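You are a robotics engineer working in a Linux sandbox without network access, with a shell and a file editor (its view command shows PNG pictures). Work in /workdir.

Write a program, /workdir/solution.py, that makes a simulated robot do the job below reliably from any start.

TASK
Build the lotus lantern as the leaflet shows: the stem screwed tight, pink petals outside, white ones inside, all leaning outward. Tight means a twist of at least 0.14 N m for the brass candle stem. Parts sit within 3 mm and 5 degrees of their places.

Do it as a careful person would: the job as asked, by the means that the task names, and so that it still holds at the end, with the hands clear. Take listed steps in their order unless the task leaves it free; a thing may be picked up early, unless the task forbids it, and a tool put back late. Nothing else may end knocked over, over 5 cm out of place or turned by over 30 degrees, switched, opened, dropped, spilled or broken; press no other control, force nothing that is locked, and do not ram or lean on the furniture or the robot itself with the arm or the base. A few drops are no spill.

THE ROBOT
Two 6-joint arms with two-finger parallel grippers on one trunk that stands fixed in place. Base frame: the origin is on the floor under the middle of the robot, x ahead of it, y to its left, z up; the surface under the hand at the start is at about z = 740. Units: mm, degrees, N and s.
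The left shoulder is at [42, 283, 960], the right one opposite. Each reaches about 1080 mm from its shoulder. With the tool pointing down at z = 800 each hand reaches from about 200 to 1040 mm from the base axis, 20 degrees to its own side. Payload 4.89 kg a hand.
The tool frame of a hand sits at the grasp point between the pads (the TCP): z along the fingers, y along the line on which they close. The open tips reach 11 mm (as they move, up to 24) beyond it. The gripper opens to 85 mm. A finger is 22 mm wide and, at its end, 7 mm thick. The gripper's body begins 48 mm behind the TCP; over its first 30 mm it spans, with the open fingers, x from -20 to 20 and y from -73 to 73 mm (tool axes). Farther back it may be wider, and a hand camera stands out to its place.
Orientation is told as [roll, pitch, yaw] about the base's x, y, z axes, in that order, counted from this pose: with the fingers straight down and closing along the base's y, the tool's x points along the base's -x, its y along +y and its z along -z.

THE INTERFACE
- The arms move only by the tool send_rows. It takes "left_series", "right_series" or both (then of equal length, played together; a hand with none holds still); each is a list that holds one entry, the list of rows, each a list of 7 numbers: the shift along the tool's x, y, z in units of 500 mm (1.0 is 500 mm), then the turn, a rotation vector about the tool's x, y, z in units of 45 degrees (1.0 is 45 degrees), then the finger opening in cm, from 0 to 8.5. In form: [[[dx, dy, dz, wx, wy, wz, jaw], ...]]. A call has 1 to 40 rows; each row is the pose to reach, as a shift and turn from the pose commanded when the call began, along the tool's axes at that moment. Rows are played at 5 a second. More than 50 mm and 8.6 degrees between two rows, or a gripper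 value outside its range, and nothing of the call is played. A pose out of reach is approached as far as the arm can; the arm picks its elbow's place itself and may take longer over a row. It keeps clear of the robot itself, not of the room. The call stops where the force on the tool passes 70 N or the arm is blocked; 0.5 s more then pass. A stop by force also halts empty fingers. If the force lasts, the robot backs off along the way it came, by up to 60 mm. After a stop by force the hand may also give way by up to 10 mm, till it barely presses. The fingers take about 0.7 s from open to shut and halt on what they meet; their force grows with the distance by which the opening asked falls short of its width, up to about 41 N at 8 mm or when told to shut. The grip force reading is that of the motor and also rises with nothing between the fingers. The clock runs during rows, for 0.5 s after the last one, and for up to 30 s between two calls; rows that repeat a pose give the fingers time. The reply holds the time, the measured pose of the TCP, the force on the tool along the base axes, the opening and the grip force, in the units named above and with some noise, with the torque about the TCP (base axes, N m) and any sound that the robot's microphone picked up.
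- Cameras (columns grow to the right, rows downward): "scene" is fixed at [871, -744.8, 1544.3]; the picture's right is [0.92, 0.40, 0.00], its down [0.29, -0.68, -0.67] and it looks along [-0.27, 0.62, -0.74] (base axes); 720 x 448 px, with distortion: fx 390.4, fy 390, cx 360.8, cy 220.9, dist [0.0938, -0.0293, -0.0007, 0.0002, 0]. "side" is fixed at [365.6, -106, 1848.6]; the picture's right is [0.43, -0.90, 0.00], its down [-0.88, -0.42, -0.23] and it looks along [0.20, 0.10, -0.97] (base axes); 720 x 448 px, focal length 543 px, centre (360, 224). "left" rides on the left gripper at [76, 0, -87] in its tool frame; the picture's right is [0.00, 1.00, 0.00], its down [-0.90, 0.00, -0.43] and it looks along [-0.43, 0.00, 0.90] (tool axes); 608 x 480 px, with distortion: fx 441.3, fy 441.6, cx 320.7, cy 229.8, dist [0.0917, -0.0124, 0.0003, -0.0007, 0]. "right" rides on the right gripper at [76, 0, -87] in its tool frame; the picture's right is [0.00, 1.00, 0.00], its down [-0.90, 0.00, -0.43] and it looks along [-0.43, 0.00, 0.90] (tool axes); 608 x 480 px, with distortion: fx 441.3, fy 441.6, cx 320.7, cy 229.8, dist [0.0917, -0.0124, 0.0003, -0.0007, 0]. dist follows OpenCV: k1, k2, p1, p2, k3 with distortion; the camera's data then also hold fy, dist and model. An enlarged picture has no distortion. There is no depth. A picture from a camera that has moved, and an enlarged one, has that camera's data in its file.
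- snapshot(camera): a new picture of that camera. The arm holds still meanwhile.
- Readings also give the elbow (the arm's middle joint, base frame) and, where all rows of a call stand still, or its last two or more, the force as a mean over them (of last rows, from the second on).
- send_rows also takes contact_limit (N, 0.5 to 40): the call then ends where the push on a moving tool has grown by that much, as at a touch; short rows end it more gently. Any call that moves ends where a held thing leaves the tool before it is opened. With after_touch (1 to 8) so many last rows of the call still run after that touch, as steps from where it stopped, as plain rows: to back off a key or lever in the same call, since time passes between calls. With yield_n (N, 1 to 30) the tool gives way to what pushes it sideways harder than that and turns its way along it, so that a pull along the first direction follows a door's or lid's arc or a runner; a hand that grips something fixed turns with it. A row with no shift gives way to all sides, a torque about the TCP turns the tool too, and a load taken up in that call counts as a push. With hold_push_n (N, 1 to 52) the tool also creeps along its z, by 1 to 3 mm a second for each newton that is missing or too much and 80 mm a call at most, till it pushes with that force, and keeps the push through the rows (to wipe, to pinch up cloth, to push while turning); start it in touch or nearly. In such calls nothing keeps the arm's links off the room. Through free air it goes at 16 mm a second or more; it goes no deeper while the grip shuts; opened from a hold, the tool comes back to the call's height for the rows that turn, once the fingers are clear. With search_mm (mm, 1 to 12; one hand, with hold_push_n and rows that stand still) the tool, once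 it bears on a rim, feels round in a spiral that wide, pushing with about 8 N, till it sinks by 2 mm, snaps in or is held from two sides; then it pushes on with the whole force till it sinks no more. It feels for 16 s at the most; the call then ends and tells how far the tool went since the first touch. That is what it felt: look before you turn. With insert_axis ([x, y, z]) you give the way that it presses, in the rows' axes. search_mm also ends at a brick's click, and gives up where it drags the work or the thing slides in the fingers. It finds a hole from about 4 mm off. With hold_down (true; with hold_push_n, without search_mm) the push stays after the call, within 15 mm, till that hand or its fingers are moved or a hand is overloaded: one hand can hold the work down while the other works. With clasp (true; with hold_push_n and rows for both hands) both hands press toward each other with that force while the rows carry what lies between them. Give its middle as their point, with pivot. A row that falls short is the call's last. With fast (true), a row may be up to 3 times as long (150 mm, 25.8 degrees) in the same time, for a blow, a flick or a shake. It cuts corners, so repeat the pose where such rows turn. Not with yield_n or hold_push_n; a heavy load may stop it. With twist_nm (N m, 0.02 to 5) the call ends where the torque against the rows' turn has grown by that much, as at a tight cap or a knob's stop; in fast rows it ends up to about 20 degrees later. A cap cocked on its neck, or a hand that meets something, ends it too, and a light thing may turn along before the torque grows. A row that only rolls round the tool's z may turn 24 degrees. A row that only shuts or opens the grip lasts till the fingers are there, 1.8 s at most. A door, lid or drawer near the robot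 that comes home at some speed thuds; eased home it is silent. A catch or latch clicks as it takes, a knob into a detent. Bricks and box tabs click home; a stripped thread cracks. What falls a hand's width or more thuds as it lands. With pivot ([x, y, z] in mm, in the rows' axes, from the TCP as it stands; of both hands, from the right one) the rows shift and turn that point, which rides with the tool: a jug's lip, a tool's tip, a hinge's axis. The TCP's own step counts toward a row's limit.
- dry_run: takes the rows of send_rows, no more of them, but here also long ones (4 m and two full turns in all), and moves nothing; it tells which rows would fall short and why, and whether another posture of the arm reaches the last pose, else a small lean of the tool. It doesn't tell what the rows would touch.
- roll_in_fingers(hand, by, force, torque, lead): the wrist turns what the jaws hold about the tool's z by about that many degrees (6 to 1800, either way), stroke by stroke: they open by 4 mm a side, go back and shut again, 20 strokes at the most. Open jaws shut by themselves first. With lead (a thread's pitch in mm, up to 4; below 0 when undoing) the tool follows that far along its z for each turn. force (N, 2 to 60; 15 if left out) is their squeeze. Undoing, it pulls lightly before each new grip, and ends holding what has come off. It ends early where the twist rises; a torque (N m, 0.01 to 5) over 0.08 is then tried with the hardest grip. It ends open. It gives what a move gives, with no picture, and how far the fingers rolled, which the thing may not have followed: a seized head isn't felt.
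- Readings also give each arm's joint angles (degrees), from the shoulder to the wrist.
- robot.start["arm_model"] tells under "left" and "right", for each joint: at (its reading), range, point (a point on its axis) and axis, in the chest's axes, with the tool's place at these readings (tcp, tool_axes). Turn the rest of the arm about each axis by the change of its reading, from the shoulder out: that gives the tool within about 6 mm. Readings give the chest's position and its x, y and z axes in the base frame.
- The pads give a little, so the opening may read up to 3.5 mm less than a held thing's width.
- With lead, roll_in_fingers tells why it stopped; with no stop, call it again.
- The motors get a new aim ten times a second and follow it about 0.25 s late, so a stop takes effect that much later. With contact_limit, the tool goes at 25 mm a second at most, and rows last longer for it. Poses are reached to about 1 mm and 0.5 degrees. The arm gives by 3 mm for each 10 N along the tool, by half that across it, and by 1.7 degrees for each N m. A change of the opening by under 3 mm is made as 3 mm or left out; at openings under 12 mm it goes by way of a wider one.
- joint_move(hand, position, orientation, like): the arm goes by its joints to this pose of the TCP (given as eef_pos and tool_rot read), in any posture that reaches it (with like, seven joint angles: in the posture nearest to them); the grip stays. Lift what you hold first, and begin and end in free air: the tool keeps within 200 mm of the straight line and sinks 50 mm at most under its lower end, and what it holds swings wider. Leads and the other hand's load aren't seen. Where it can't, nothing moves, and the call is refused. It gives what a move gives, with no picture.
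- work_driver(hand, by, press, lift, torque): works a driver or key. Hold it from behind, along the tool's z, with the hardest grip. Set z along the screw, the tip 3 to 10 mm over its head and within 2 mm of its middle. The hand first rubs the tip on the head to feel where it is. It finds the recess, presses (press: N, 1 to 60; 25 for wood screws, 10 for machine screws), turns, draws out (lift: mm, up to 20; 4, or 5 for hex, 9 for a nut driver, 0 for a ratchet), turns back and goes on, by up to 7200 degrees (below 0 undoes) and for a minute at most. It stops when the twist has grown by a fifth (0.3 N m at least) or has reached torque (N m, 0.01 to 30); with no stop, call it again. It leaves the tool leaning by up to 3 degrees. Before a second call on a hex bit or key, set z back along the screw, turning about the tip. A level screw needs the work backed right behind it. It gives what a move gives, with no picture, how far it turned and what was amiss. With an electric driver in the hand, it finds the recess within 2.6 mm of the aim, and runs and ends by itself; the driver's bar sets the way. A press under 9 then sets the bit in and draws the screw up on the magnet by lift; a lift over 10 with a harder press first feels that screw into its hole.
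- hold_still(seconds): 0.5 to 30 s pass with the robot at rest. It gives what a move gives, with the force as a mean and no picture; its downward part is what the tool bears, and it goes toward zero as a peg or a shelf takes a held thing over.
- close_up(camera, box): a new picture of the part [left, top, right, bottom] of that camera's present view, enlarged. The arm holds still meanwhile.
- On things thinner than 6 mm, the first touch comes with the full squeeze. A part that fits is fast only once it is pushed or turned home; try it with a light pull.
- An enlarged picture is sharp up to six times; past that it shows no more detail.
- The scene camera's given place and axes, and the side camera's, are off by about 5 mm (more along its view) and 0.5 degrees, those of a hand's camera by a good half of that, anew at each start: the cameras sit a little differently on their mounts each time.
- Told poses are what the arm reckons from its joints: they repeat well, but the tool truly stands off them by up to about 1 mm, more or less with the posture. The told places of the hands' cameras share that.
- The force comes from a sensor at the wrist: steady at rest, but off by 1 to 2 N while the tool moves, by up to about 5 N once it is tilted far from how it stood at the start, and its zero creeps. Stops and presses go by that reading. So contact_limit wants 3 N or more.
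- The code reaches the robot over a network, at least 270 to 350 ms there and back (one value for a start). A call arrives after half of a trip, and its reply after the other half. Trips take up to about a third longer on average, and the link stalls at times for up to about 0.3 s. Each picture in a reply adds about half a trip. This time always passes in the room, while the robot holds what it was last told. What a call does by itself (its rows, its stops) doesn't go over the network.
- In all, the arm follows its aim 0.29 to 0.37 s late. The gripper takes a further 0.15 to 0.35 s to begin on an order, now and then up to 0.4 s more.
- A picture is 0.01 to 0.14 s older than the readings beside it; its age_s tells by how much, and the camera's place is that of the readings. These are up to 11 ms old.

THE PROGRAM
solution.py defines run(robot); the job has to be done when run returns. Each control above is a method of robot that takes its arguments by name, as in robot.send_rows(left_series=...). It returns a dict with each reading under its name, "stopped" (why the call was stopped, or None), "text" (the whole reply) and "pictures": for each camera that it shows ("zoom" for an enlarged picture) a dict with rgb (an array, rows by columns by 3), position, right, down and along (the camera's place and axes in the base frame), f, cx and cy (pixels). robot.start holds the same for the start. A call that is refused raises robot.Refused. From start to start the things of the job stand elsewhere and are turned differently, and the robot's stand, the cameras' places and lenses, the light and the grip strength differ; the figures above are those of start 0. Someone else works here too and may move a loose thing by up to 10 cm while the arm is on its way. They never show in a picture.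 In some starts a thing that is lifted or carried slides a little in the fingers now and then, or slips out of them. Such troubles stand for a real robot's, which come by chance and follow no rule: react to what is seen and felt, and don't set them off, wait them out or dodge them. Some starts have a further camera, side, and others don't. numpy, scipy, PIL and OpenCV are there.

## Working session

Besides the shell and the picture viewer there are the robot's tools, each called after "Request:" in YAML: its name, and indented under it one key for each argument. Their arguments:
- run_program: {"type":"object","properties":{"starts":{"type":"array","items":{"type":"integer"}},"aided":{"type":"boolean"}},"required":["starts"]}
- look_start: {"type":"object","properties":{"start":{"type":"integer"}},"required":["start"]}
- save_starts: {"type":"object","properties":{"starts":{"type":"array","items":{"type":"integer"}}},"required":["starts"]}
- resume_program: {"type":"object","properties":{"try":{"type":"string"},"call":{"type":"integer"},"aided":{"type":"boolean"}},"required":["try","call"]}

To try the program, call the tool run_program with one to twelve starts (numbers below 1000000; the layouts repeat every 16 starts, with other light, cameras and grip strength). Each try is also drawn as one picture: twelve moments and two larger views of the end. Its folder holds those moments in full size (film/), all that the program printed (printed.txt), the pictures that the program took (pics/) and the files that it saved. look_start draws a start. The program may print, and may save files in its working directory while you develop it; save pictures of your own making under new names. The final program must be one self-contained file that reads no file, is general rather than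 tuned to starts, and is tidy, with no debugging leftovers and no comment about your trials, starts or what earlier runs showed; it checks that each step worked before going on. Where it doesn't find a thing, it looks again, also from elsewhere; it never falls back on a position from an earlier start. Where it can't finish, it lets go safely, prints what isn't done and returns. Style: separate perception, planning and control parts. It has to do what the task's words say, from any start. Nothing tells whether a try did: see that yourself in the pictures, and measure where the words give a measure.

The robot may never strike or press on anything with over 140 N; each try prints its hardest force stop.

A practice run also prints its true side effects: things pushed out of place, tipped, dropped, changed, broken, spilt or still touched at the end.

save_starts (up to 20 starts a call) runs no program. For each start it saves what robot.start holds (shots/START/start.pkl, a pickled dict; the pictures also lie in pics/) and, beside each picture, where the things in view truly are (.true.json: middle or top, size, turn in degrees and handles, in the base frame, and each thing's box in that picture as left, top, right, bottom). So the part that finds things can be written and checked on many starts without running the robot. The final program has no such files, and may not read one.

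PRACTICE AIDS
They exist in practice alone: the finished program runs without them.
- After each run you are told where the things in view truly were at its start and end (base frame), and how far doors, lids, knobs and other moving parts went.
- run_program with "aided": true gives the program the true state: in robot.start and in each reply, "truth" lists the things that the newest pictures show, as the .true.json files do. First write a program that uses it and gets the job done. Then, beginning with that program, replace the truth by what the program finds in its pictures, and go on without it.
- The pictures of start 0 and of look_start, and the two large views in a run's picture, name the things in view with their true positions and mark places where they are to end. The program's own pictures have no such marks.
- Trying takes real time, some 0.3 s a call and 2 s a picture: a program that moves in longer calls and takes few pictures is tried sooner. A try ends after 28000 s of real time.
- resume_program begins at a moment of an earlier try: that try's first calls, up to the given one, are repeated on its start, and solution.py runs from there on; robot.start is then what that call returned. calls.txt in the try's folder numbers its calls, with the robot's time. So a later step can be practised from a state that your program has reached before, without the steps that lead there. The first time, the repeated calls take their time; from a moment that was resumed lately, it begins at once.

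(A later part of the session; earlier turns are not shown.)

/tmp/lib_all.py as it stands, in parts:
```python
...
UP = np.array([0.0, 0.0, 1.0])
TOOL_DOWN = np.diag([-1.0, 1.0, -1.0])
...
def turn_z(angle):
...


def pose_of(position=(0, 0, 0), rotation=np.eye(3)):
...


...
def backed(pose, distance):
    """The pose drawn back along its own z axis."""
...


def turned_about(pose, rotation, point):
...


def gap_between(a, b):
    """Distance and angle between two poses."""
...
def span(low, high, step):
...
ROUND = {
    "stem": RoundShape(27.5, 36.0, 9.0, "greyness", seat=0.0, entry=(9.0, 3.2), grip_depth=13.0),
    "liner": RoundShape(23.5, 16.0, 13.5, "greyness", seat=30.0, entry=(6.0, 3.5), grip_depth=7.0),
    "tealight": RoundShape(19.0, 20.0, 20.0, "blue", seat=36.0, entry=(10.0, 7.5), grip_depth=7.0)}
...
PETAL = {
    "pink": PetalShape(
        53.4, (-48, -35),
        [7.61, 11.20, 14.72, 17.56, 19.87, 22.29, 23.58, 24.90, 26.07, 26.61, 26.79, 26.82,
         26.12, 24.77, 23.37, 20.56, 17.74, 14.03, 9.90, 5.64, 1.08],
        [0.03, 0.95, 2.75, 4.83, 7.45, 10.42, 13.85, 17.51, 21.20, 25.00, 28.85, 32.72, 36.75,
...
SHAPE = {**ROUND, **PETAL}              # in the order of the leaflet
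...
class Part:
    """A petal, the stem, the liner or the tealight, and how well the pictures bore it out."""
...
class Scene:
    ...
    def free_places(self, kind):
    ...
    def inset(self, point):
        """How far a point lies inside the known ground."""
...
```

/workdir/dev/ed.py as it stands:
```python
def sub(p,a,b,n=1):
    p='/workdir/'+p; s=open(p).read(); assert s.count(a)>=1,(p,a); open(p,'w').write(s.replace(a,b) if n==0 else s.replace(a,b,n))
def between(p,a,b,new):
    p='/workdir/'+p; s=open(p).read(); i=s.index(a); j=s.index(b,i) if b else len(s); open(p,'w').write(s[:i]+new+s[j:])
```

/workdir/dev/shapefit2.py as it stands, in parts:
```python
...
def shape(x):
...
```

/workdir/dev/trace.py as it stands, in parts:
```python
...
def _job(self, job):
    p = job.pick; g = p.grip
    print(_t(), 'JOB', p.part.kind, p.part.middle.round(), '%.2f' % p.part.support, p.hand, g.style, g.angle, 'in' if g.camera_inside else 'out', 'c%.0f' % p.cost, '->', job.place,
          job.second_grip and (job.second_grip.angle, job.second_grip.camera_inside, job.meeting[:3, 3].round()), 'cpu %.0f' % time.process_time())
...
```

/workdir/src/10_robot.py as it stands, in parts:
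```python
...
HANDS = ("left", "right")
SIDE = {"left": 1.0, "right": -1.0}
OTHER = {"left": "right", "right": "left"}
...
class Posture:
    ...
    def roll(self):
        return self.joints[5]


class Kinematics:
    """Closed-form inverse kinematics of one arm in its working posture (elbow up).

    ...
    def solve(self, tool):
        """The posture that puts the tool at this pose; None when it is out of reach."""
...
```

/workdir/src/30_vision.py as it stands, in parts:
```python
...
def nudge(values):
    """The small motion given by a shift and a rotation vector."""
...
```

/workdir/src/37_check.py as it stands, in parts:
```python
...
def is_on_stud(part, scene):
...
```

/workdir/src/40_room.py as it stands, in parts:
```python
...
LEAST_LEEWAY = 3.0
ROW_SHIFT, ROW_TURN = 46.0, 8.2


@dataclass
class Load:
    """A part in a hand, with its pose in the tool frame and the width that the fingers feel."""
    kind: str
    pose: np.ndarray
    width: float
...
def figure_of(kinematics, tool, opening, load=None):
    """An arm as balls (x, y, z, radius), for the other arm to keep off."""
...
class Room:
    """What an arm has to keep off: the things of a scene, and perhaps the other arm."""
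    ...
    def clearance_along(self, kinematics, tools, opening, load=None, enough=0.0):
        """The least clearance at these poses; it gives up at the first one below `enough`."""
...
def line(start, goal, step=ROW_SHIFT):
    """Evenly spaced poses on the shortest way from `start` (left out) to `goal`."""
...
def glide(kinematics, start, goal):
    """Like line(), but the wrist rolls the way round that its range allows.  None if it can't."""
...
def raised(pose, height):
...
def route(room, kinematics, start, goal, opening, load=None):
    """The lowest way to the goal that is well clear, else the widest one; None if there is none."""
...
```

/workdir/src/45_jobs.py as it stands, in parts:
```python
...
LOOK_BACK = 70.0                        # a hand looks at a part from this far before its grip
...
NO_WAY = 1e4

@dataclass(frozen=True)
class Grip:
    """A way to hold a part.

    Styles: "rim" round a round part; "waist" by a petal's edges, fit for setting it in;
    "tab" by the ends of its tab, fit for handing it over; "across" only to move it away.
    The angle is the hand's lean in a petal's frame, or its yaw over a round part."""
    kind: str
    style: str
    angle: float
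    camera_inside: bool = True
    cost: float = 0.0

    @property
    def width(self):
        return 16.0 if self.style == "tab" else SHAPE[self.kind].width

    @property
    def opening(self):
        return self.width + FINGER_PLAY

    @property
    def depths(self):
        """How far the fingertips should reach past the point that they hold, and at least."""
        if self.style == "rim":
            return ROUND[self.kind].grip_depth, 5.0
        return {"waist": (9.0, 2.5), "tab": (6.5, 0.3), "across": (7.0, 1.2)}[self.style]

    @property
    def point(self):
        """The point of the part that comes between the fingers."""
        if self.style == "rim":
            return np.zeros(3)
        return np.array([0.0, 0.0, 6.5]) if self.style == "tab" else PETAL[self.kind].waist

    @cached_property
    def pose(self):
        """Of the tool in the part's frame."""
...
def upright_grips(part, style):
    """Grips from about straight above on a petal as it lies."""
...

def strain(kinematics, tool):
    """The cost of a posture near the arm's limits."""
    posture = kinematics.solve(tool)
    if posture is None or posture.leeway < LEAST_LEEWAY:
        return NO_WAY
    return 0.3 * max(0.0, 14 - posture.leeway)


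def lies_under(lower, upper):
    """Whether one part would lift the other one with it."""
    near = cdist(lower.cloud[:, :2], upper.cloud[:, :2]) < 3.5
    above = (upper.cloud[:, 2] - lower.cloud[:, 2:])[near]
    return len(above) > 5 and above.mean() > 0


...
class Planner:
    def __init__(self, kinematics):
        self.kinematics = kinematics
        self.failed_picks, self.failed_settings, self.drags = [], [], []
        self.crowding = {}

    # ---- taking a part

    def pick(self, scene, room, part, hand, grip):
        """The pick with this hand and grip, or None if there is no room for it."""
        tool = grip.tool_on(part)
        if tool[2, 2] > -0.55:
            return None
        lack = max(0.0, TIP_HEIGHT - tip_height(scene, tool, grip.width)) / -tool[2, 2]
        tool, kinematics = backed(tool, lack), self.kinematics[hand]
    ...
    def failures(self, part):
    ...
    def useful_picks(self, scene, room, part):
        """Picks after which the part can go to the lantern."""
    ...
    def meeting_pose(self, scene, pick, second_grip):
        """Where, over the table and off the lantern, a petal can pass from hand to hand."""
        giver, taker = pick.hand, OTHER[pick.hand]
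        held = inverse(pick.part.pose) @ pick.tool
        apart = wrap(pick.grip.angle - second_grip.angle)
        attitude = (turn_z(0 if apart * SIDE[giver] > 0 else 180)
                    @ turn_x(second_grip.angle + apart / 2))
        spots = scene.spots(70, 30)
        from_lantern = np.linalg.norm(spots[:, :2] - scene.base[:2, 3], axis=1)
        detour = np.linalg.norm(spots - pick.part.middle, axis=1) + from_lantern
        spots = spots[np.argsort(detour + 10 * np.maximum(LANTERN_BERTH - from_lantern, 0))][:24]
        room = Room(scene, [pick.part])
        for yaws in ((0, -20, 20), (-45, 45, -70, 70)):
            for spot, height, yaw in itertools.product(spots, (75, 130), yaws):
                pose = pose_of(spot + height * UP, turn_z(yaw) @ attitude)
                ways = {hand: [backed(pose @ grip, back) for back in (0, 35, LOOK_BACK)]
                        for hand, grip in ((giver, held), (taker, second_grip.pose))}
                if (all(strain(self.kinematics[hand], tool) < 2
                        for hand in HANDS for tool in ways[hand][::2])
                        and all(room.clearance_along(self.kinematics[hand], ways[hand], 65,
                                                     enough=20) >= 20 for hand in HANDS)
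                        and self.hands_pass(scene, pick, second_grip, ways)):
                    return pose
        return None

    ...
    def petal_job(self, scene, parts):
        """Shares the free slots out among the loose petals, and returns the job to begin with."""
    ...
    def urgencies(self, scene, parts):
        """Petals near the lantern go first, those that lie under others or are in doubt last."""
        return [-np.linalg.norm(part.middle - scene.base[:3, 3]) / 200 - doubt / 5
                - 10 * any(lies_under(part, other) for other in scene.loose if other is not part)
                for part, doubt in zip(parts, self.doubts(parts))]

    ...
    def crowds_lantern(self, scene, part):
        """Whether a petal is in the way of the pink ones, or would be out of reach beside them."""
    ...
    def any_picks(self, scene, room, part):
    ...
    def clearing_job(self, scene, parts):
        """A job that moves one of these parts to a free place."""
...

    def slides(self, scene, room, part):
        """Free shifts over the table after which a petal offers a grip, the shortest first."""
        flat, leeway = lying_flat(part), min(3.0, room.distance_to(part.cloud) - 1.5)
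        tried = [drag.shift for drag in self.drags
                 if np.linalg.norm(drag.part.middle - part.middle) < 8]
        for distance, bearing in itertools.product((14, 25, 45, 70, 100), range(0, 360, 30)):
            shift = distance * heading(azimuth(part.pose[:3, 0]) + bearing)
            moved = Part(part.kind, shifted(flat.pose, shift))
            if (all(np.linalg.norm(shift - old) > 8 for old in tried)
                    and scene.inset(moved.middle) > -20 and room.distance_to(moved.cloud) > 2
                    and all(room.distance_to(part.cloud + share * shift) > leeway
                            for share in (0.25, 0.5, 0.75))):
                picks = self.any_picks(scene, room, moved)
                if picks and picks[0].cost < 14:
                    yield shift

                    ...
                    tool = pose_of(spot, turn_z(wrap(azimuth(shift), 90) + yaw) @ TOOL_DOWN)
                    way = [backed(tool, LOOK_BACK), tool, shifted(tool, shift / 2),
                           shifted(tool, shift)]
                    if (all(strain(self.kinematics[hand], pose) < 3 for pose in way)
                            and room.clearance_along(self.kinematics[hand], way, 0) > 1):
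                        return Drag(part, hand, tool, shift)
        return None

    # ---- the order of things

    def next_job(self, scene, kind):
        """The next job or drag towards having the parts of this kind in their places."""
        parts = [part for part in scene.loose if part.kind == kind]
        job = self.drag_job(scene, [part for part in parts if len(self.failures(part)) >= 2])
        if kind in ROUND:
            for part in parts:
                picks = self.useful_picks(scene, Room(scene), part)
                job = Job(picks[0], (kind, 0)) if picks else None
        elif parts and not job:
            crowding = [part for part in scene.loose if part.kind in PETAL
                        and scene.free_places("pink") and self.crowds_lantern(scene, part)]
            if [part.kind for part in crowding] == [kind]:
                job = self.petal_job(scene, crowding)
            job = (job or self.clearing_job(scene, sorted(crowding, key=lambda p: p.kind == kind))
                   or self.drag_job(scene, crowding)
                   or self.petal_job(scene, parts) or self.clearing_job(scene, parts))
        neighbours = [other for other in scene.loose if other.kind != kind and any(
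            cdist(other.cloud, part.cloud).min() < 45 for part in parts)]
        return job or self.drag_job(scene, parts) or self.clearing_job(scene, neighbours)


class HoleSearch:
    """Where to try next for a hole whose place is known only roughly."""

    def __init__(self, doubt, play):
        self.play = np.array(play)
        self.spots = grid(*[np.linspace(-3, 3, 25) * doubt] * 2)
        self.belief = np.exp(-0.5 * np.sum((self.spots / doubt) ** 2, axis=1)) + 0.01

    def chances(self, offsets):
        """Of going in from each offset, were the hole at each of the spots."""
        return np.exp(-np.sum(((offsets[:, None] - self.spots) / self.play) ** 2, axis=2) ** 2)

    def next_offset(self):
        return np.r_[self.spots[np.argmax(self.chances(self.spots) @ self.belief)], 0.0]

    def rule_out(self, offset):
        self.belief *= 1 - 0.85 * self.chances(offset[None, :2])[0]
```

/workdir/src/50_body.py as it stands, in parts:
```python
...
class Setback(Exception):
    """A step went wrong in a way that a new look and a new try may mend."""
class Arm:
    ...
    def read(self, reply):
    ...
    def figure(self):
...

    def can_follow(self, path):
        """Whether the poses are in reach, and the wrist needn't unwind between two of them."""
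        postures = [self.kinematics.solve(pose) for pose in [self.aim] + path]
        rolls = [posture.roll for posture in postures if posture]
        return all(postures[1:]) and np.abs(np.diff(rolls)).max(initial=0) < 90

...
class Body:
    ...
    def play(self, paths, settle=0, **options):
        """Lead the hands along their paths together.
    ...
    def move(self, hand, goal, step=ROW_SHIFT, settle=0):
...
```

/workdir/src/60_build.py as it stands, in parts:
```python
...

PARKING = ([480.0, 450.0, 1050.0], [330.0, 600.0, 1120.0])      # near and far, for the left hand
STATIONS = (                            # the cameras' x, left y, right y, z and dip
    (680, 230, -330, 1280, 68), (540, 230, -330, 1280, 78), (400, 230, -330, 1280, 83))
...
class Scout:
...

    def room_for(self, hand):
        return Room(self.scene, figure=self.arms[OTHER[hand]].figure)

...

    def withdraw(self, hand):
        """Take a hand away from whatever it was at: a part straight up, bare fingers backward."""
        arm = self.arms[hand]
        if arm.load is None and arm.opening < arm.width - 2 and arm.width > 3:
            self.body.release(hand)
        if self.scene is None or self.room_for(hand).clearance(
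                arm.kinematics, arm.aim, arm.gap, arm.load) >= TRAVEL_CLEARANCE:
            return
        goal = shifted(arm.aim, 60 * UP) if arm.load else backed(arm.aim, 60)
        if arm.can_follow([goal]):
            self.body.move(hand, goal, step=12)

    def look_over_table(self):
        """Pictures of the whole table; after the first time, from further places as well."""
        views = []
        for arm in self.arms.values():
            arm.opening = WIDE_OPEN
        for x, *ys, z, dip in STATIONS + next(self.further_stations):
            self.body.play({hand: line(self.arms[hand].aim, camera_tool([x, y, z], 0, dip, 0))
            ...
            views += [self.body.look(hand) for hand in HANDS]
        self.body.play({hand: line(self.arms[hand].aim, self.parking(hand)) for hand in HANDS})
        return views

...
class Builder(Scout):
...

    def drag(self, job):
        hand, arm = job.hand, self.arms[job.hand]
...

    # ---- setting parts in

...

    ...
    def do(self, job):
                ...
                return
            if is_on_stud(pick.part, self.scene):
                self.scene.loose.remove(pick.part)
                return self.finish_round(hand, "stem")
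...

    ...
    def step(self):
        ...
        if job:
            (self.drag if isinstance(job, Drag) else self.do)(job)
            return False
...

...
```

View /tmp/m.png

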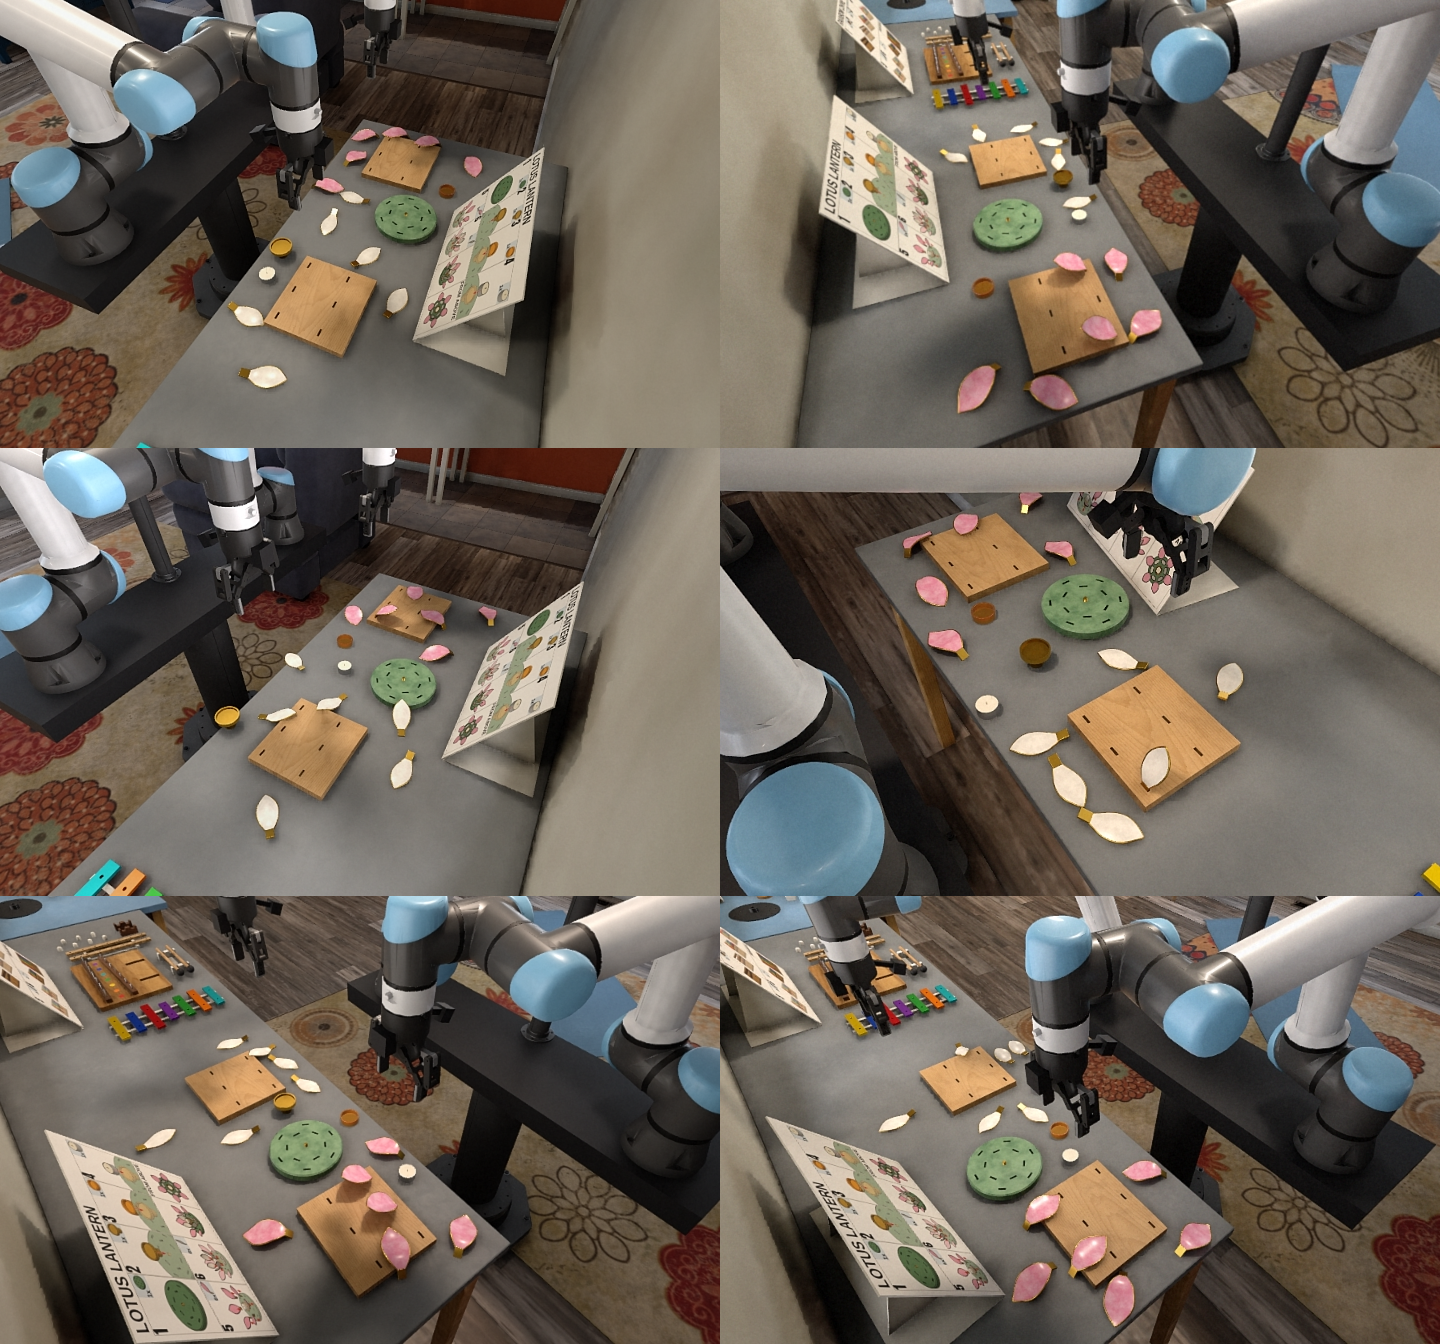

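```bash
cd /workdir && cp -r src /tmp/src_019 && cat > /tmp/e.py <<'EOF'
exec(open('/workdir/dev/ed.py').read())
J='/workdir/src/45_jobs.py'; B='/workdir/src/60_build.py'; R='/workdir/src/40_room.py'
# --- tip grip
sub(J,'''    "tab" by the ends of its tab, fit for handing it over; "across" only to move it away.
''','''    "tab" by the ends of its tab, fit for handing it over; "across" only to move it away;
    "tip" with open fingers on both sides of its tip, to nudge it.
''')
sub(J,'''        return 16.0 if self.style == "tab" else SHAPE[self.kind].width
''','''        return {"tab": 16.0, "tip": 0.37 * SHAPE[self.kind].width}.get(self.style,
                                                                       SHAPE[self.kind].width)
''')
sub(J,'''        return {"waist": (9.0, 2.5), "tab": (6.5, 0.3), "across": (7.0, 1.2)}[self.style]
''','''        return {"waist": (9.0, 2.5), "tab": (6.5, 0.3), "across": (7.0, 1.2),
                "tip": (6.0, -2.0)}[self.style]
''')
sub(J,'''        return np.array([0.0, 0.0, 6.5]) if self.style == "tab" else PETAL[self.kind].waist
''','''        shape = PETAL[self.kind]
        return {"tab": 6.5 * UP, "tip": shape.tip}.get(self.style, shape.waist)
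''')
between(J,'def strain(kinematics, tool):','def lies_under','')
between(J,'@dataclass\nclass Job:','    # ---- taking a part','''@dataclass
class Job:
    """Take a part; perhaps hand it over at a meeting pose; set it in its place, or else aside.

    With `swing`, the part isn't taken but nudged round its tab by that angle."""
    pick: Pick
    place: tuple = None
    second_grip: Grip = None
    meeting: np.ndarray = None
    swing: float = 0.0


def swung(pose, part, angle):
    return turned_about(pose, turn_z(angle), part.pose[:3, 3])


class Planner:
    def __init__(self, kinematics):
        self.kinematics = kinematics
        self.parked = {hand: [kinematics[hand].solve(pose) for pose in parkings(hand)]
                       for hand in HANDS}
        self.failed_picks, self.failed_settings = [], []
        self.crowding = {}

    def strain(self, hand, tool):
        """The cost of a posture near the arm's limits, or near the other arm while that rests."""
        posture = self.kinematics[hand].solve(tool)
        if posture is None or posture.leeway < LEAST_LEEWAY:
            return NO_WAY
        apart = max(map(posture.distance_to, self.parked[OTHER[hand]]))
        if apart < 35:
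            return NO_WAY
        return 0.3 * max(0.0, 14 - posture.leeway) + 0.1 * max(0.0, 90 - apart)

''')
s=open(J).read()
s=s.replace('strain(self.kinematics[hand], ','self.strain(hand, ').replace('strain(kinematics, ','self.strain(hand, ')
open(J,'w').write(s)
between(J,'    def slides(self','    # ---- the order of things','''    def nudging_job(self, scene, parts):
        """A job that swings one of these parts, if it is a lying petal, till it offers a grip."""
        for part in parts:
            if part.kind in ROUND or part.pose[2, 2] > 0.93:
                continue
            room = Room(scene, [part])
            leeway = min(3.0, room.distance_to(part.cloud) - 2)
            picks = self.picks(scene, Room(scene), part, upright_grips(part, "tip"))
            for angle in (20, -20, 30, -30, 45, -45):
                stages = [Part(part.kind, swung(part.pose, part, share * angle))
                          for share in (0.25, 0.5, 0.75, 1.0)]
                if (any(room.distance_to(stage.cloud) < leeway for stage in stages)
                        or scene.inset(stages[-1].middle) < -25
                        or all(pick.cost > 14 for pick in self.any_picks(scene, room, stages[-1]))):
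                    continue
                for pick in picks:
                    way = [swung(pick.tool, part, share * angle) for share in (0.3, 0.6, 1.0)]
                    if room.clearance_along(self.kinematics[pick.hand], way, pick.grip.opening) > 0:
                        return Job(pick, swing=angle)
        return None

''')
between(J,'    def next_job(self','class HoleSearch','''    def next_job(self, scene, kind):
        """The next job towards having the parts of this kind in their places."""
        parts = [part for part in scene.loose if part.kind == kind]
        job = None
        if kind in ROUND:
            for part in parts:
                picks = self.useful_picks(scene, Room(scene), part)
                job = Job(picks[0], (kind, 0)) if picks else None
        elif parts:
            crowding = [part for part in scene.loose if part.kind in PETAL
                        and scene.free_places("pink") and self.crowds_lantern(scene, part)]
            if [part.kind for part in crowding] == [kind]:
                job = self.petal_job(scene, crowding)
            job = (job or self.clearing_job(scene, sorted(crowding, key=lambda p: p.kind == kind))
                   or self.nudging_job(scene, crowding)
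                   or self.petal_job(scene, parts) or self.clearing_job(scene, parts))
        if job and len(self.failures(job.pick.part)) >= 3:
            job = self.nudging_job(scene, [job.pick.part]) or job
        neighbours = [other for other in scene.loose if other.kind != kind and any(
            cdist(other.cloud, part.cloud).min() < 45 for part in parts)]
        return job or self.clearing_job(scene, neighbours) or self.nudging_job(scene, parts)


''')
sub(J,'''        """Petals near the lantern go first, those that lie under others or are in doubt last."""
        return [-np.linalg.norm(part.middle - scene.base[:3, 3]) / 200 - doubt / 5
''','''        """Petals near the lantern go first; doubtful, awkward and covered ones go last."""
        return [-np.linalg.norm(part.middle - scene.base[:3, 3]) / 200 - doubt / 5
                - len(self.failures(part))
''')
sub('/workdir/src/10_robot.py','''        return self.joints[5]
''','''        return self.joints[5]

    def distance_to(self, other):
        return float((cdist(self.balls, other.balls) - self.radii[:, None] - other.radii).min())
''')
sub(R,'''ROW_SHIFT, ROW_TURN = 46.0, 8.2
''','''ROW_SHIFT, ROW_TURN = 46.0, 8.2
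PARKINGS = np.array([[480.0, 450.0, 1050.0], [620.0, 620.0, 1200.0], [330.0, 600.0, 1120.0]])


def parkings(hand):
    """Where an idle hand may rest, the nearest place first."""
    return [pose_of(place * [1, SIDE[hand], 1], TOOL_DOWN) for place in PARKINGS]
''')
sub(B,'''PARKING = ([480.0, 450.0, 1050.0], [330.0, 600.0, 1120.0])      # near and far, for the left hand
''','')
between(B,'    def room_for(self','    def withdraw','''    def room_for(self, hand, other_at=None):
        other = self.arms[OTHER[hand]]
        tool = other.aim if other_at is None else other_at
        return Room(self.scene, figure=figure_of(other.kinematics, tool, other.gap, other.load))

    def way_to(self, hand, goal, other_at=None):
        arm = self.arms[hand]
        return route(self.room_for(hand, other_at), arm.kinematics, arm.aim, goal, arm.gap,
                     arm.load)

    def travel(self, hand, goal, opening=None):
        """Lead a hand to a pose on a clear way; an idle other hand makes room if it has to."""
        other = OTHER[hand]
        if opening is not None:
            self.arms[hand].opening = opening
        for parking in [None] + parkings(other) * (self.arms[other].load is None):
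            path = self.way_to(hand, goal, parking)
            if path:
                if parking is not None:
                    self.retire(other, parking)
                self.body.play({hand: path}, settle=1)
                return
        raise Setback(f"the {hand} hand has no clear way")

    def park(self, hand):
        if all(gap_between(self.arms[hand].aim, pose)[0] > 10 for pose in parkings(hand)):
            self.retire(hand, parkings(hand)[0])

    def retire(self, hand, parking):
        """Go to a parking place; where no way seems clear, straight up first."""
        arm = self.arms[hand]
        path = self.way_to(hand, parking) if self.scene else None
        if path is None:
            above = raised(arm.aim, parking[2, 3] - 60)
            path = line(arm.aim, above) + (glide(arm.kinematics, above, parking)
                                           or line(above, parking))
        self.body.play({hand: path})

''')
s=open(B).read()
s=s.replace('self.parking(hand)','parkings(hand)[0]')
open(B,'w').write(s)
between(B,'    def drag(self, job):','    # ---- setting parts in','''    def nudge(self, pick, angle):
        """With the open fingers round a petal's tip, swing it round its tab."""
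        arm = self.arms[pick.hand]
        self.outdated = True
        self.body.play({pick.hand: [swung(arm.aim, pick.part, part_way)
                                    for part_way in span(0, angle, 2)[1:]]}, contact_limit=8)
        self.body.move(pick.hand, backed(arm.aim, LOOK_BACK), step=12)

''')
sub(B,'''            if is_on_stud(pick.part, self.scene):
''','''            if job.swing:
                return self.nudge(pick, job.swing)
            if is_on_stud(pick.part, self.scene):
''')
sub(B,"(self.drag if isinstance(job, Drag) else self.do)(job)","self.do(job)")
between('/workdir/src/50_body.py','    @property\n    def figure(self)','    def can_follow','')
T='/workdir/dev/trace.py'
s=open(T).read()
s='\n'.join(l for l in s.split('\n') if "'drag'" not in l).replace("'->', job.place,","'->', job.place, job.swing or '',")
open(T,'w').write(s)
EOF
python /tmp/e.py; grep -n "\.figure\|Drag\|lying_flat" src/*.py; cat src/30_vision.py src/37_check.py
```

```text
src/45_jobs.py:150:class Drag:
src/45_jobs.py:158:def lying_flat(part):
src/45_jobs.py:408:        flat, leeway = lying_flat(part), min(3.0, room.distance_to(part.cloud) - 1.5)
src/45_jobs.py:438:                        return Drag(part, hand, tool, shift)
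src/60_build.py:24:        return Room(self.scene, figure=self.arms[OTHER[hand]].figure)
src/60_build.py:429:            (self.drag if isinstance(job, Drag) else self.do)(job)

# ======================================================================================
# Perception: pictures and the fitting of shapes to them
# ======================================================================================

class View:
    """A picture from a hand's camera, with the pose and the opening of that hand."""

    def __init__(self, picture, hand, tool, opening, mount):
        self.rgb = picture["rgb"]
        self.hand, self.tool, self.opening = hand, tool, opening
        self.pose = tool @ mount
        self.focal = np.array([picture["f"], picture.get("fy", picture["f"])], float)
        self.centre = np.array([picture["cx"], picture["cy"]], float)
        self.distortion = np.array(picture.get("dist", np.zeros(5)), float)
        self.size = np.array(self.rgb.shape[1::-1])

    @property
    def eye(self):
        return self.pose[:3, 3]

    def project(self, points):
        local = (np.atleast_2d(points) - self.eye) @ self.pose[:3, :3]
        x, y = np.clip(local[:, :2] / np.maximum(local[:, 2:], 1e-3), -2, 2).T
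        k1, k2, p1, p2, k3 = self.distortion
        r2 = x * x + y * y
        bulge = np.minimum(r2, 1.2)
        gain = 1 + k1 * bulge + k2 * bulge ** 2 + k3 * bulge ** 3
        return self.centre + self.focal * np.c_[x * gain + 2 * p1 * x * y + p2 * (r2 + 2 * x * x),
                                                y * gain + p1 * (r2 + 2 * y * y) + 2 * p2 * x * y]

    def rays(self, pixels):
        flat = (np.atleast_2d(pixels) - self.centre) / self.focal
        flat = cv2.undistortPoints(flat[:, None], np.eye(3), self.distortion)[:, 0]
        return unit(np.c_[flat, np.ones(len(flat))] @ self.pose[:3, :3].T)

    def on_level(self, pixels, z):
        """The points at height z that these pixels show."""
        rays = self.rays(pixels)
        return self.eye + rays * ((z - self.eye[2]) / np.minimum(rays[:, 2:], -0.05))

    def scale(self, point):
        """Pixels per mm at a point."""
        return self.focal[0] / max((point - self.eye) @ self.pose[:3, 2], 1.0)

    def contains(self, pixels, margin=0):
        return np.all((pixels >= margin) & (pixels <= self.size - 1 - margin), axis=-1)

    def behind_fingers(self, points):
        to_tool = inverse(self.tool)
        return blocked_by(finger_boxes(self.opening) + [[-1.0], [1.0]],
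                          transform(to_tool, self.eye), transform(to_tool, points))

    def sees(self, points, margin=3):
        return self.contains(self.project(points), margin) & ~self.behind_fingers(points)

    def sample(self, image, pixels):
        """The image's values at an array (rows, columns, 2) of pixels."""
        pixels = pixels.astype(np.float32)
        return cv2.remap(image, pixels[..., 0], pixels[..., 1], cv2.INTER_LINEAR,
                         borderMode=cv2.BORDER_REPLICATE)

    @cached_property
    def layers(self):
        """The pictures in which the parts' edges show best."""
        rgb = self.rgb.astype(np.float32)
        red, green, blue = cv2.split(rgb)
        glare = 2 * np.maximum(np.minimum(red, green) - 205, 0)
        return {"green": green, "blue": blue, "colour": 100 * np.log(rgb + 25),
                "greyness": 600 * blue / (red + green + blue + 12) - glare}

    @cached_property
    def clear(self):
        """1 where the picture shows the room, 0 where the hand's own fingers may be."""
        mask = np.ones(self.rgb.shape[:2], np.uint8)
        for low, high in finger_boxes(self.opening) + [[-1.5], [1.5]]:
            corners = self.project(transform(self.tool, box_corners(low, high)))
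            cv2.fillConvexPoly(mask, cv2.convexHull(corners.astype(np.int32)), 0)
        return mask

    @cached_property
    def colours(self):
        """The picture divided by the colour of the grey table, which undoes the colour cast."""
        pixels = grid(np.arange(4, self.size[0], 8), np.arange(4, self.size[1], 8))
        spots = self.on_level(pixels, TABLE_Z)
        seen = self.rgb[pixels[:, 1], pixels[:, 0]].astype(float) + 1
        greyish = ((self.clear[pixels[:, 1], pixels[:, 0]] > 0)
                   & (seen.min(axis=1) > 0.72 * seen.max(axis=1)) & (seen.max(axis=1) > 30))
        central = greyish & np.all(np.abs(spots[:, :2] - [660, -80]) < [240, 450], axis=1)
        chosen = seen[central if central.sum() > 150 else greyish]
        if len(chosen) == 0:
            chosen = seen
        level = chosen.mean(axis=1, keepdims=True)
        grey = np.median(chosen / level, axis=0) * np.median(level)
        return cv2.GaussianBlur((self.rgb / grey).astype(np.float32), (0, 0), 0.6)


def blocked_by(boxes, eye, points):
    """Which of the lines from the eye to the points pass through one of the boxes."""
    rays = points - eye
    rays = np.where(np.abs(rays) < 1e-9, 1e-9, rays)[:, None, None]
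    crossings = (boxes - eye) / rays
    enter = crossings.min(axis=2).max(axis=2)
    leave = crossings.max(axis=2).min(axis=2)
    return np.any((enter < leave) & (enter < 1) & (leave > 0), axis=1)


@dataclass
class Matches:
    """Edge points of a shape and where one view shows them."""
    view: View
    points: np.ndarray
    pixels: np.ndarray
    normals: np.ndarray
    weight: np.ndarray
    expected: float

    def errors(self, pose, bleed=0.0):
        """In pixels.  `bleed` is how far blur makes the bright side of the main edges grow."""
        return np.sum((self.view.project(transform(pose, self.points)) - self.pixels)
                      * self.normals, axis=1) - bleed * (self.weight == 1)


def match_edges(view, shape, pose, reach, hidden=None):
    """Look for each visible edge point within `reach` mm to either side of where it should be."""
    edges = shape.edges(transform(inverse(pose), view.eye))
    points = transform(pose, edges.points)
    usable = edges.visible & view.sees(points)
    if hidden is not None:
        usable &= ~hidden(points, view.eye)
    if not usable.any():
        return Matches(view, np.zeros((0, 3)), np.zeros((0, 2)), np.zeros((0, 2)), np.zeros(0), 0)
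    points, weight = points[usable], edges.weight[usable]
    pixels = view.project(points)
    normals = unit(view.project(points + 0.1 * edges.brighter[usable] @ pose[:3, :3].T) - pixels)
    scale = view.scale(points.mean(axis=0))
    limit = max(reach * scale, 1.5)
    steps = np.arange(-np.ceil(limit) - 3, np.ceil(limit) + 3.1, 0.5)
    lines = pixels[:, None] + steps[:, None] * normals[:, None]
    beside = normals[:, None, ::-1] * [1, -1] * np.clip(0.4 * scale, 0.5, 2.0)
    image = view.layers[shape.layer]
    profile = sum(view.sample(image, lines + k * beside) for k in (-1, 0, 1)) / 3
    slope = 2 * ndimage.gaussian_filter1d(profile, 1.5, axis=1, order=1)
    if slope.ndim == 3:                 # any change of colour will do, whichever way
        slope = np.linalg.norm(slope, axis=2)
    score = slope * np.exp(-0.7 * (steps / limit) ** 2) * (np.abs(steps) <= limit)
    best = np.clip(score.argmax(axis=1), 1, len(steps) - 2)
    before, peak, after = (slope[np.arange(len(best)), best + k] for k in (-1, 0, 1))
    offset = steps[best] + 0.25 * np.clip((before - after)
                                          / np.minimum(before - 2 * peak + after, -1e-6), -2, 2)
    strong = np.percentile(peak[weight == weight.max()], 70)
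    found = peak > np.maximum(2.0, np.where(weight == 1, 0.3, 0.08) * strong)
    return Matches(view, edges.points[usable][found], (pixels + offset[:, None] * normals)[found],
                   normals[found], weight[found], float(weight.sum()))


def solve_robustly(errors, weights, tolerances, spread, start, rounds=3):
    """Parameters near zero (by `spread`) that make the errors small; outliers count little."""
    values, spread = np.array(start, float), np.asarray(spread, float)
    for _ in range(rounds):
        now = errors(values)
        slopes = np.array([errors(values + 0.01 * step) - now
                           for step in np.eye(len(values))]).T / 0.01
        trust = weights / (tolerances ** 2 + now ** 2)
        information = slopes.T @ (slopes * trust[:, None]) + np.diag(spread ** -2)
        values -= np.linalg.solve(information, slopes.T @ (trust * now) + values / spread ** 2)
    return values, information


def nudge(values):
    """The small motion given by a shift and a rotation vector."""
    return pose_of(values[:3], turn(values[3:6]))


@dataclass
class Fit:
    pose: np.ndarray
    support: float          # share of the expected edges that were found in their place
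    evidence: float         # weighted number of those edges
    values: np.ndarray


def fit_shape(shape, views, guess, frame, spread, reaches, hidden=None):
    """Move a shape from `guess` until its edges lie on those in the views.

    `spread` tells how far it may shift along and turn about the axes of `frame`."""
    local = inverse(frame) @ guess

    def pose_at(values):
        return frame @ nudge(values) @ local

    values, matches, scales = np.zeros(7), [], None
    for reach in reaches:
        matches = [match_edges(view, shape, pose_at(values), reach, hidden) for view in views]
        weights = np.concatenate([m.weight for m in matches])
        if len(weights) < 8:
            return Fit(guess, 0.0, 0.0, values)
        scales = np.concatenate([np.full(len(m.weight), m.view.scale(guess[:3, 3]))
                                 for m in matches])
        values, _ = solve_robustly(
            lambda v: np.concatenate([m.errors(pose_at(v), v[6]) for m in matches]),
            0.25 * weights, np.maximum(0.35, 0.25 * reach * scales), [*spread, 0.3], values,
            rounds=2)
    errors = np.concatenate([m.errors(pose_at(values), values[6]) for m in matches])
    evidence = float(weights @ np.exp(-0.5 * (errors / (0.4 + shape.slack * scales)) ** 2))
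    return Fit(pose_at(values), evidence / sum(m.expected for m in matches), evidence, values)
# ======================================================================================
# Perception: the whole scene, and second looks at single things
# ======================================================================================

SURE = 0.55                             # the support of a fit that needs no second thought


def surroundings(part):
    """Points that a picture of the part should hold."""
    return part.middle + 1.2 * (part.cloud - part.middle)


def find_again(views, scene, part):
    """A part about where it was last seen or left, if the views bear that out; else None."""
    near = views_of(views, part.cloud[::4], 3)
    if not near:
        return None
    if part.kind in ROUND:
        found = fit_round(part.kind, near, part.pose)
    else:
        found = fit_widely(near, part, scene.screen())
    good = found.support > 0.4 and any(looks_like(found, view) for view in near)
    return found if good else None


def candidates(kind, views, scene, former):
    """Parts of a kind that the views show, or None; the costly searches come last."""
    yield from [find_round(kind, views, scene)] if kind in ROUND else find_petals(kind, views, scene)
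    for part in former:
        if part.kind == kind and not any(same_part(part, other) for other in scene.loose):
            yield find_again(views, scene, part)
    if kind in PETAL:
        yield from find_petals(kind, views, scene, unusual=True)


def find_parts(views, scene, former):
    """Fill a scene with the loose parts that the lantern still lacks; `former` are hints."""
    for kind in SHAPE:
        new = (part for part in candidates(kind, views, scene, former) if part
               and not any(same_part(part, other) for other in scene.built + scene.loose))
        for part in itertools.islice(new, len(scene.free_places(kind))):
            scene.loose.append(part)
    scene.outline_ground()


def refit_base(views, scene, *others, about=None):
    """The base again, by its free slots, if it is close to where it was."""
    behind_parts = scene.screen(*others)
    taken = np.array([scene.seat(place)[:3, 3] for place in scene.filled if place[0] in PETAL]
                     + [np.zeros(3)])

    def hidden(points, eye):
        return behind_parts(points, eye) | (cdist(points[:, :2], taken[:, :2]).min(axis=1) < 11)

    def fit_from(guess):
        return fit_shape(BASE, views, guess, guess if about is None else about,
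                         [3, 3, 0.2, 0.01, 0.01, 1.0], (2.5, 1.5, 1, 0.6), hidden)

    fit = fit_from(scene.base)
    if fit.support < 0.8 and len(views) == 1 and about is None:
        fit = max(fit, fit_from(darkest_slots(views[0], scene.base, 9, 24)),
                  key=lambda fit: fit.support)
    return fit


def track_base(views, scene):
    """The base wherever it now is, turned so that the petals that were set keep their slots."""
    petals = [(fit_seated(views, scene, place), place)
              for place in scene.filled if place[0] in PETAL]
    fit = refit_base(views, scene)
    by_slots = fit.support > 0.45 and fit.evidence > 12
    by_petals = sum(part.support > 0.35 and gap_between(part.pose, scene.seat(place))[0] < 4
                    for part, place in petals) > max(1, len(petals) / 2)
    if by_petals or by_slots:
        return scene.base if by_petals or gap_between(fit.pose, scene.base)[0] < 3 else fit.pose
    base = find_base(views)
    if base is None:
        return None

    def agreement(turned):
        moved = replace(scene, base=turned)
        return (sum(fit_seated(views, moved, place).support
                    for place in scene.filled if place[0] in PETAL)
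                - gap_between(turned, scene.base)[1] / 1000)
    return max((base @ pose_of(rotation=turn_z(60 * k)) for k in range(6)), key=agreement)


def fit_near(views, part, spread, hidden=None, reaches=(4, 3, 2, 1, 0.6)):
    """A petal again, close to where it is thought to be.  `spread`: shifts, then turns."""
    frame = pose_of(part.middle, part.pose[:3, :3])
    fit = fit_shape(PETAL[part.kind], views, part.pose, frame, spread, reaches, hidden)
    return Part(part.kind, fit.pose, fit.support)


def fit_rings(views, part, spread, axes=np.eye(3)):
    """A round part in close views.  Its rings are easily mixed up, so it takes several guesses.

    `spread`: shifts along the `axes`, then tilts about the first two."""
    steps = grid(*([0, -3, 3, -6, 6] if free >= 3 else [0] for free in spread[:3]))
    best = Part(part.kind, part.pose, 0.0)
    for step in sorted(steps, key=np.linalg.norm):
        guess = shifted(part.pose, axes @ step)
        fit = fit_shape(RINGS[part.kind], views, guess, pose_of(guess[:3, 3], axes),
                        [*spread, 0.01], (3, 2, 1, 0.6))
        if fit.support > best.support + 0.03:
            best = Part(part.kind, fit.pose, fit.support)
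        if best.support > 0.76:
            break
    return best


def fit_widely(views, part, hidden=None):
    """Like fit_near(), but for a petal that may have tipped or slid a good deal."""
    best = fit_near(views, part, (3, 3, 3, 5, 3, 3), hidden)
    if best.support < 0.65:
        frame = pose_of(part.middle, part.pose[:3, :3])
        steps = np.diag([7, 7, 7, 14, 14, 14])
        for step in (*steps, *-steps, 2 * steps[3], -2 * steps[3]):
            guess = Part(part.kind, frame @ nudge(step) @ inverse(frame) @ part.pose)
            fit = fit_near(views, guess, (6, 6, 6, 12, 12, 12), hidden, (7, 5, 3, 2, 1, 0.6))
            if fit.support > best.support + 0.03:
                best = fit
    return best


def refit_loose(view, scene, part):
    """A loose part in a close view; None if it isn't about where it was."""
    if part.kind in ROUND:
        found = fit_rings([view], part, (4, 4, 0.2, 0.01, 0.01))
        return found if found.support > SURE else None
    hidden = scene.screen(*(other for other in scene.loose if other is not part))
    found = fit_petal(part.kind, [view], part.pose, (4, 4, 0.8, 2, 3, 4), (4, 3, 2, 1, 0.6),
                      hidden=hidden)
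    if found.support < 0.62:
        found = max(found, fit_widely([view], part, hidden), key=lambda fit: fit.support)
    return found if found.support > 0.45 else None


def fit_seated(views, scene, place):
    """A part in its place in the lantern."""
    part = Part(place[0], scene.seat(place))
    if part.kind in ROUND:
        return fit_rings(views, part, (2, 2, 3, 1, 1))
    others = replace(scene, filled=[other for other in scene.filled if other != place])
    return fit_near(views, part, (2, 2, 2, 4, 2, 2), others.screen())


def review_places(views, scene):
    """Update which places are filled.  A petal that stands askew counts as loose again."""
    for kind in SHAPE:
        for place in places_of(kind):
            filled = place in scene.filled
            if (ON_TOP.get(kind), 0) in scene.filled or (kind == "stem" and not filled):
                continue                # it is covered, or has yet to be tightened
            part = fit_seated(views, scene, place)
            seated = part.support > (0.4 if filled else SURE) and is_seated(part, scene, place)
            if seated and not filled:
                scene.filled.append(place)
                scene.loose = [other for other in scene.loose if not same_part(other, part)]
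            elif filled and not seated:
                scene.filled.remove(place)
                scene.loose.append(part)


def is_on_stud(part, scene):
    return part.kind == "stem" and np.linalg.norm((part.pose - scene.base)[:2, 3]) < 5


def is_seated(part, scene, place):
    """Whether a part stands in its place, within what a picture can tell."""
    offset = inverse(scene.seat(place, lean=0)) @ part.pose
    if part.kind in ROUND:
        return np.linalg.norm(offset[:2, 3]) < 3 and -6 < offset[2, 3] < 2.8
    return (np.all(np.abs(offset[:3, 3]) < [3.5, 3.5, 3.0]) and abs(pitch_of(offset)) < 7
            and abs(offset[0, 2]) < np.sin(np.radians(5)))Traceback (most recent call last):
  File "/tmp/e.py", line 4, in <module>
    sub(J,'''    "tab" by the ends of its tab, fit for handing it over; "across" only to move it away.
    ~~~^^^^^^^^^^^^^^^^^^^^^^^^^^^^^^^^^^^^^^^^^^^^^^^^^^^^^^^^^^^^^^^^^^^^^^^^^^^^^^^^^^^^^^^^^^^^^^^
    ''','''    "tab" by the ends of its tab, fit for handing it over; "across" only to move it away;
    ^^^^^^^^^^^^^^^^^^^^^^^^^^^^^^^^^^^^^^^^^^^^^^^^^^^^^^^^^^^^^^^^^^^^^^^^^^^^^^^^^^^^^^^^^^^^^^^^
        "tip" with open fingers on both sides of its tip, to nudge it.
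        ^^^^^^^^^^^^^^^^^^^^^^^^^^^^^^^^^^^^^^^^^^^^^^^^^^^^^^^^^^^^^^
    ''')
    ^^^^
  File "<string>", line 2, in sub
FileNotFoundError: [Errno 2] No such file or directory: '/workdir//workdir/src/45_jobs.py'
```

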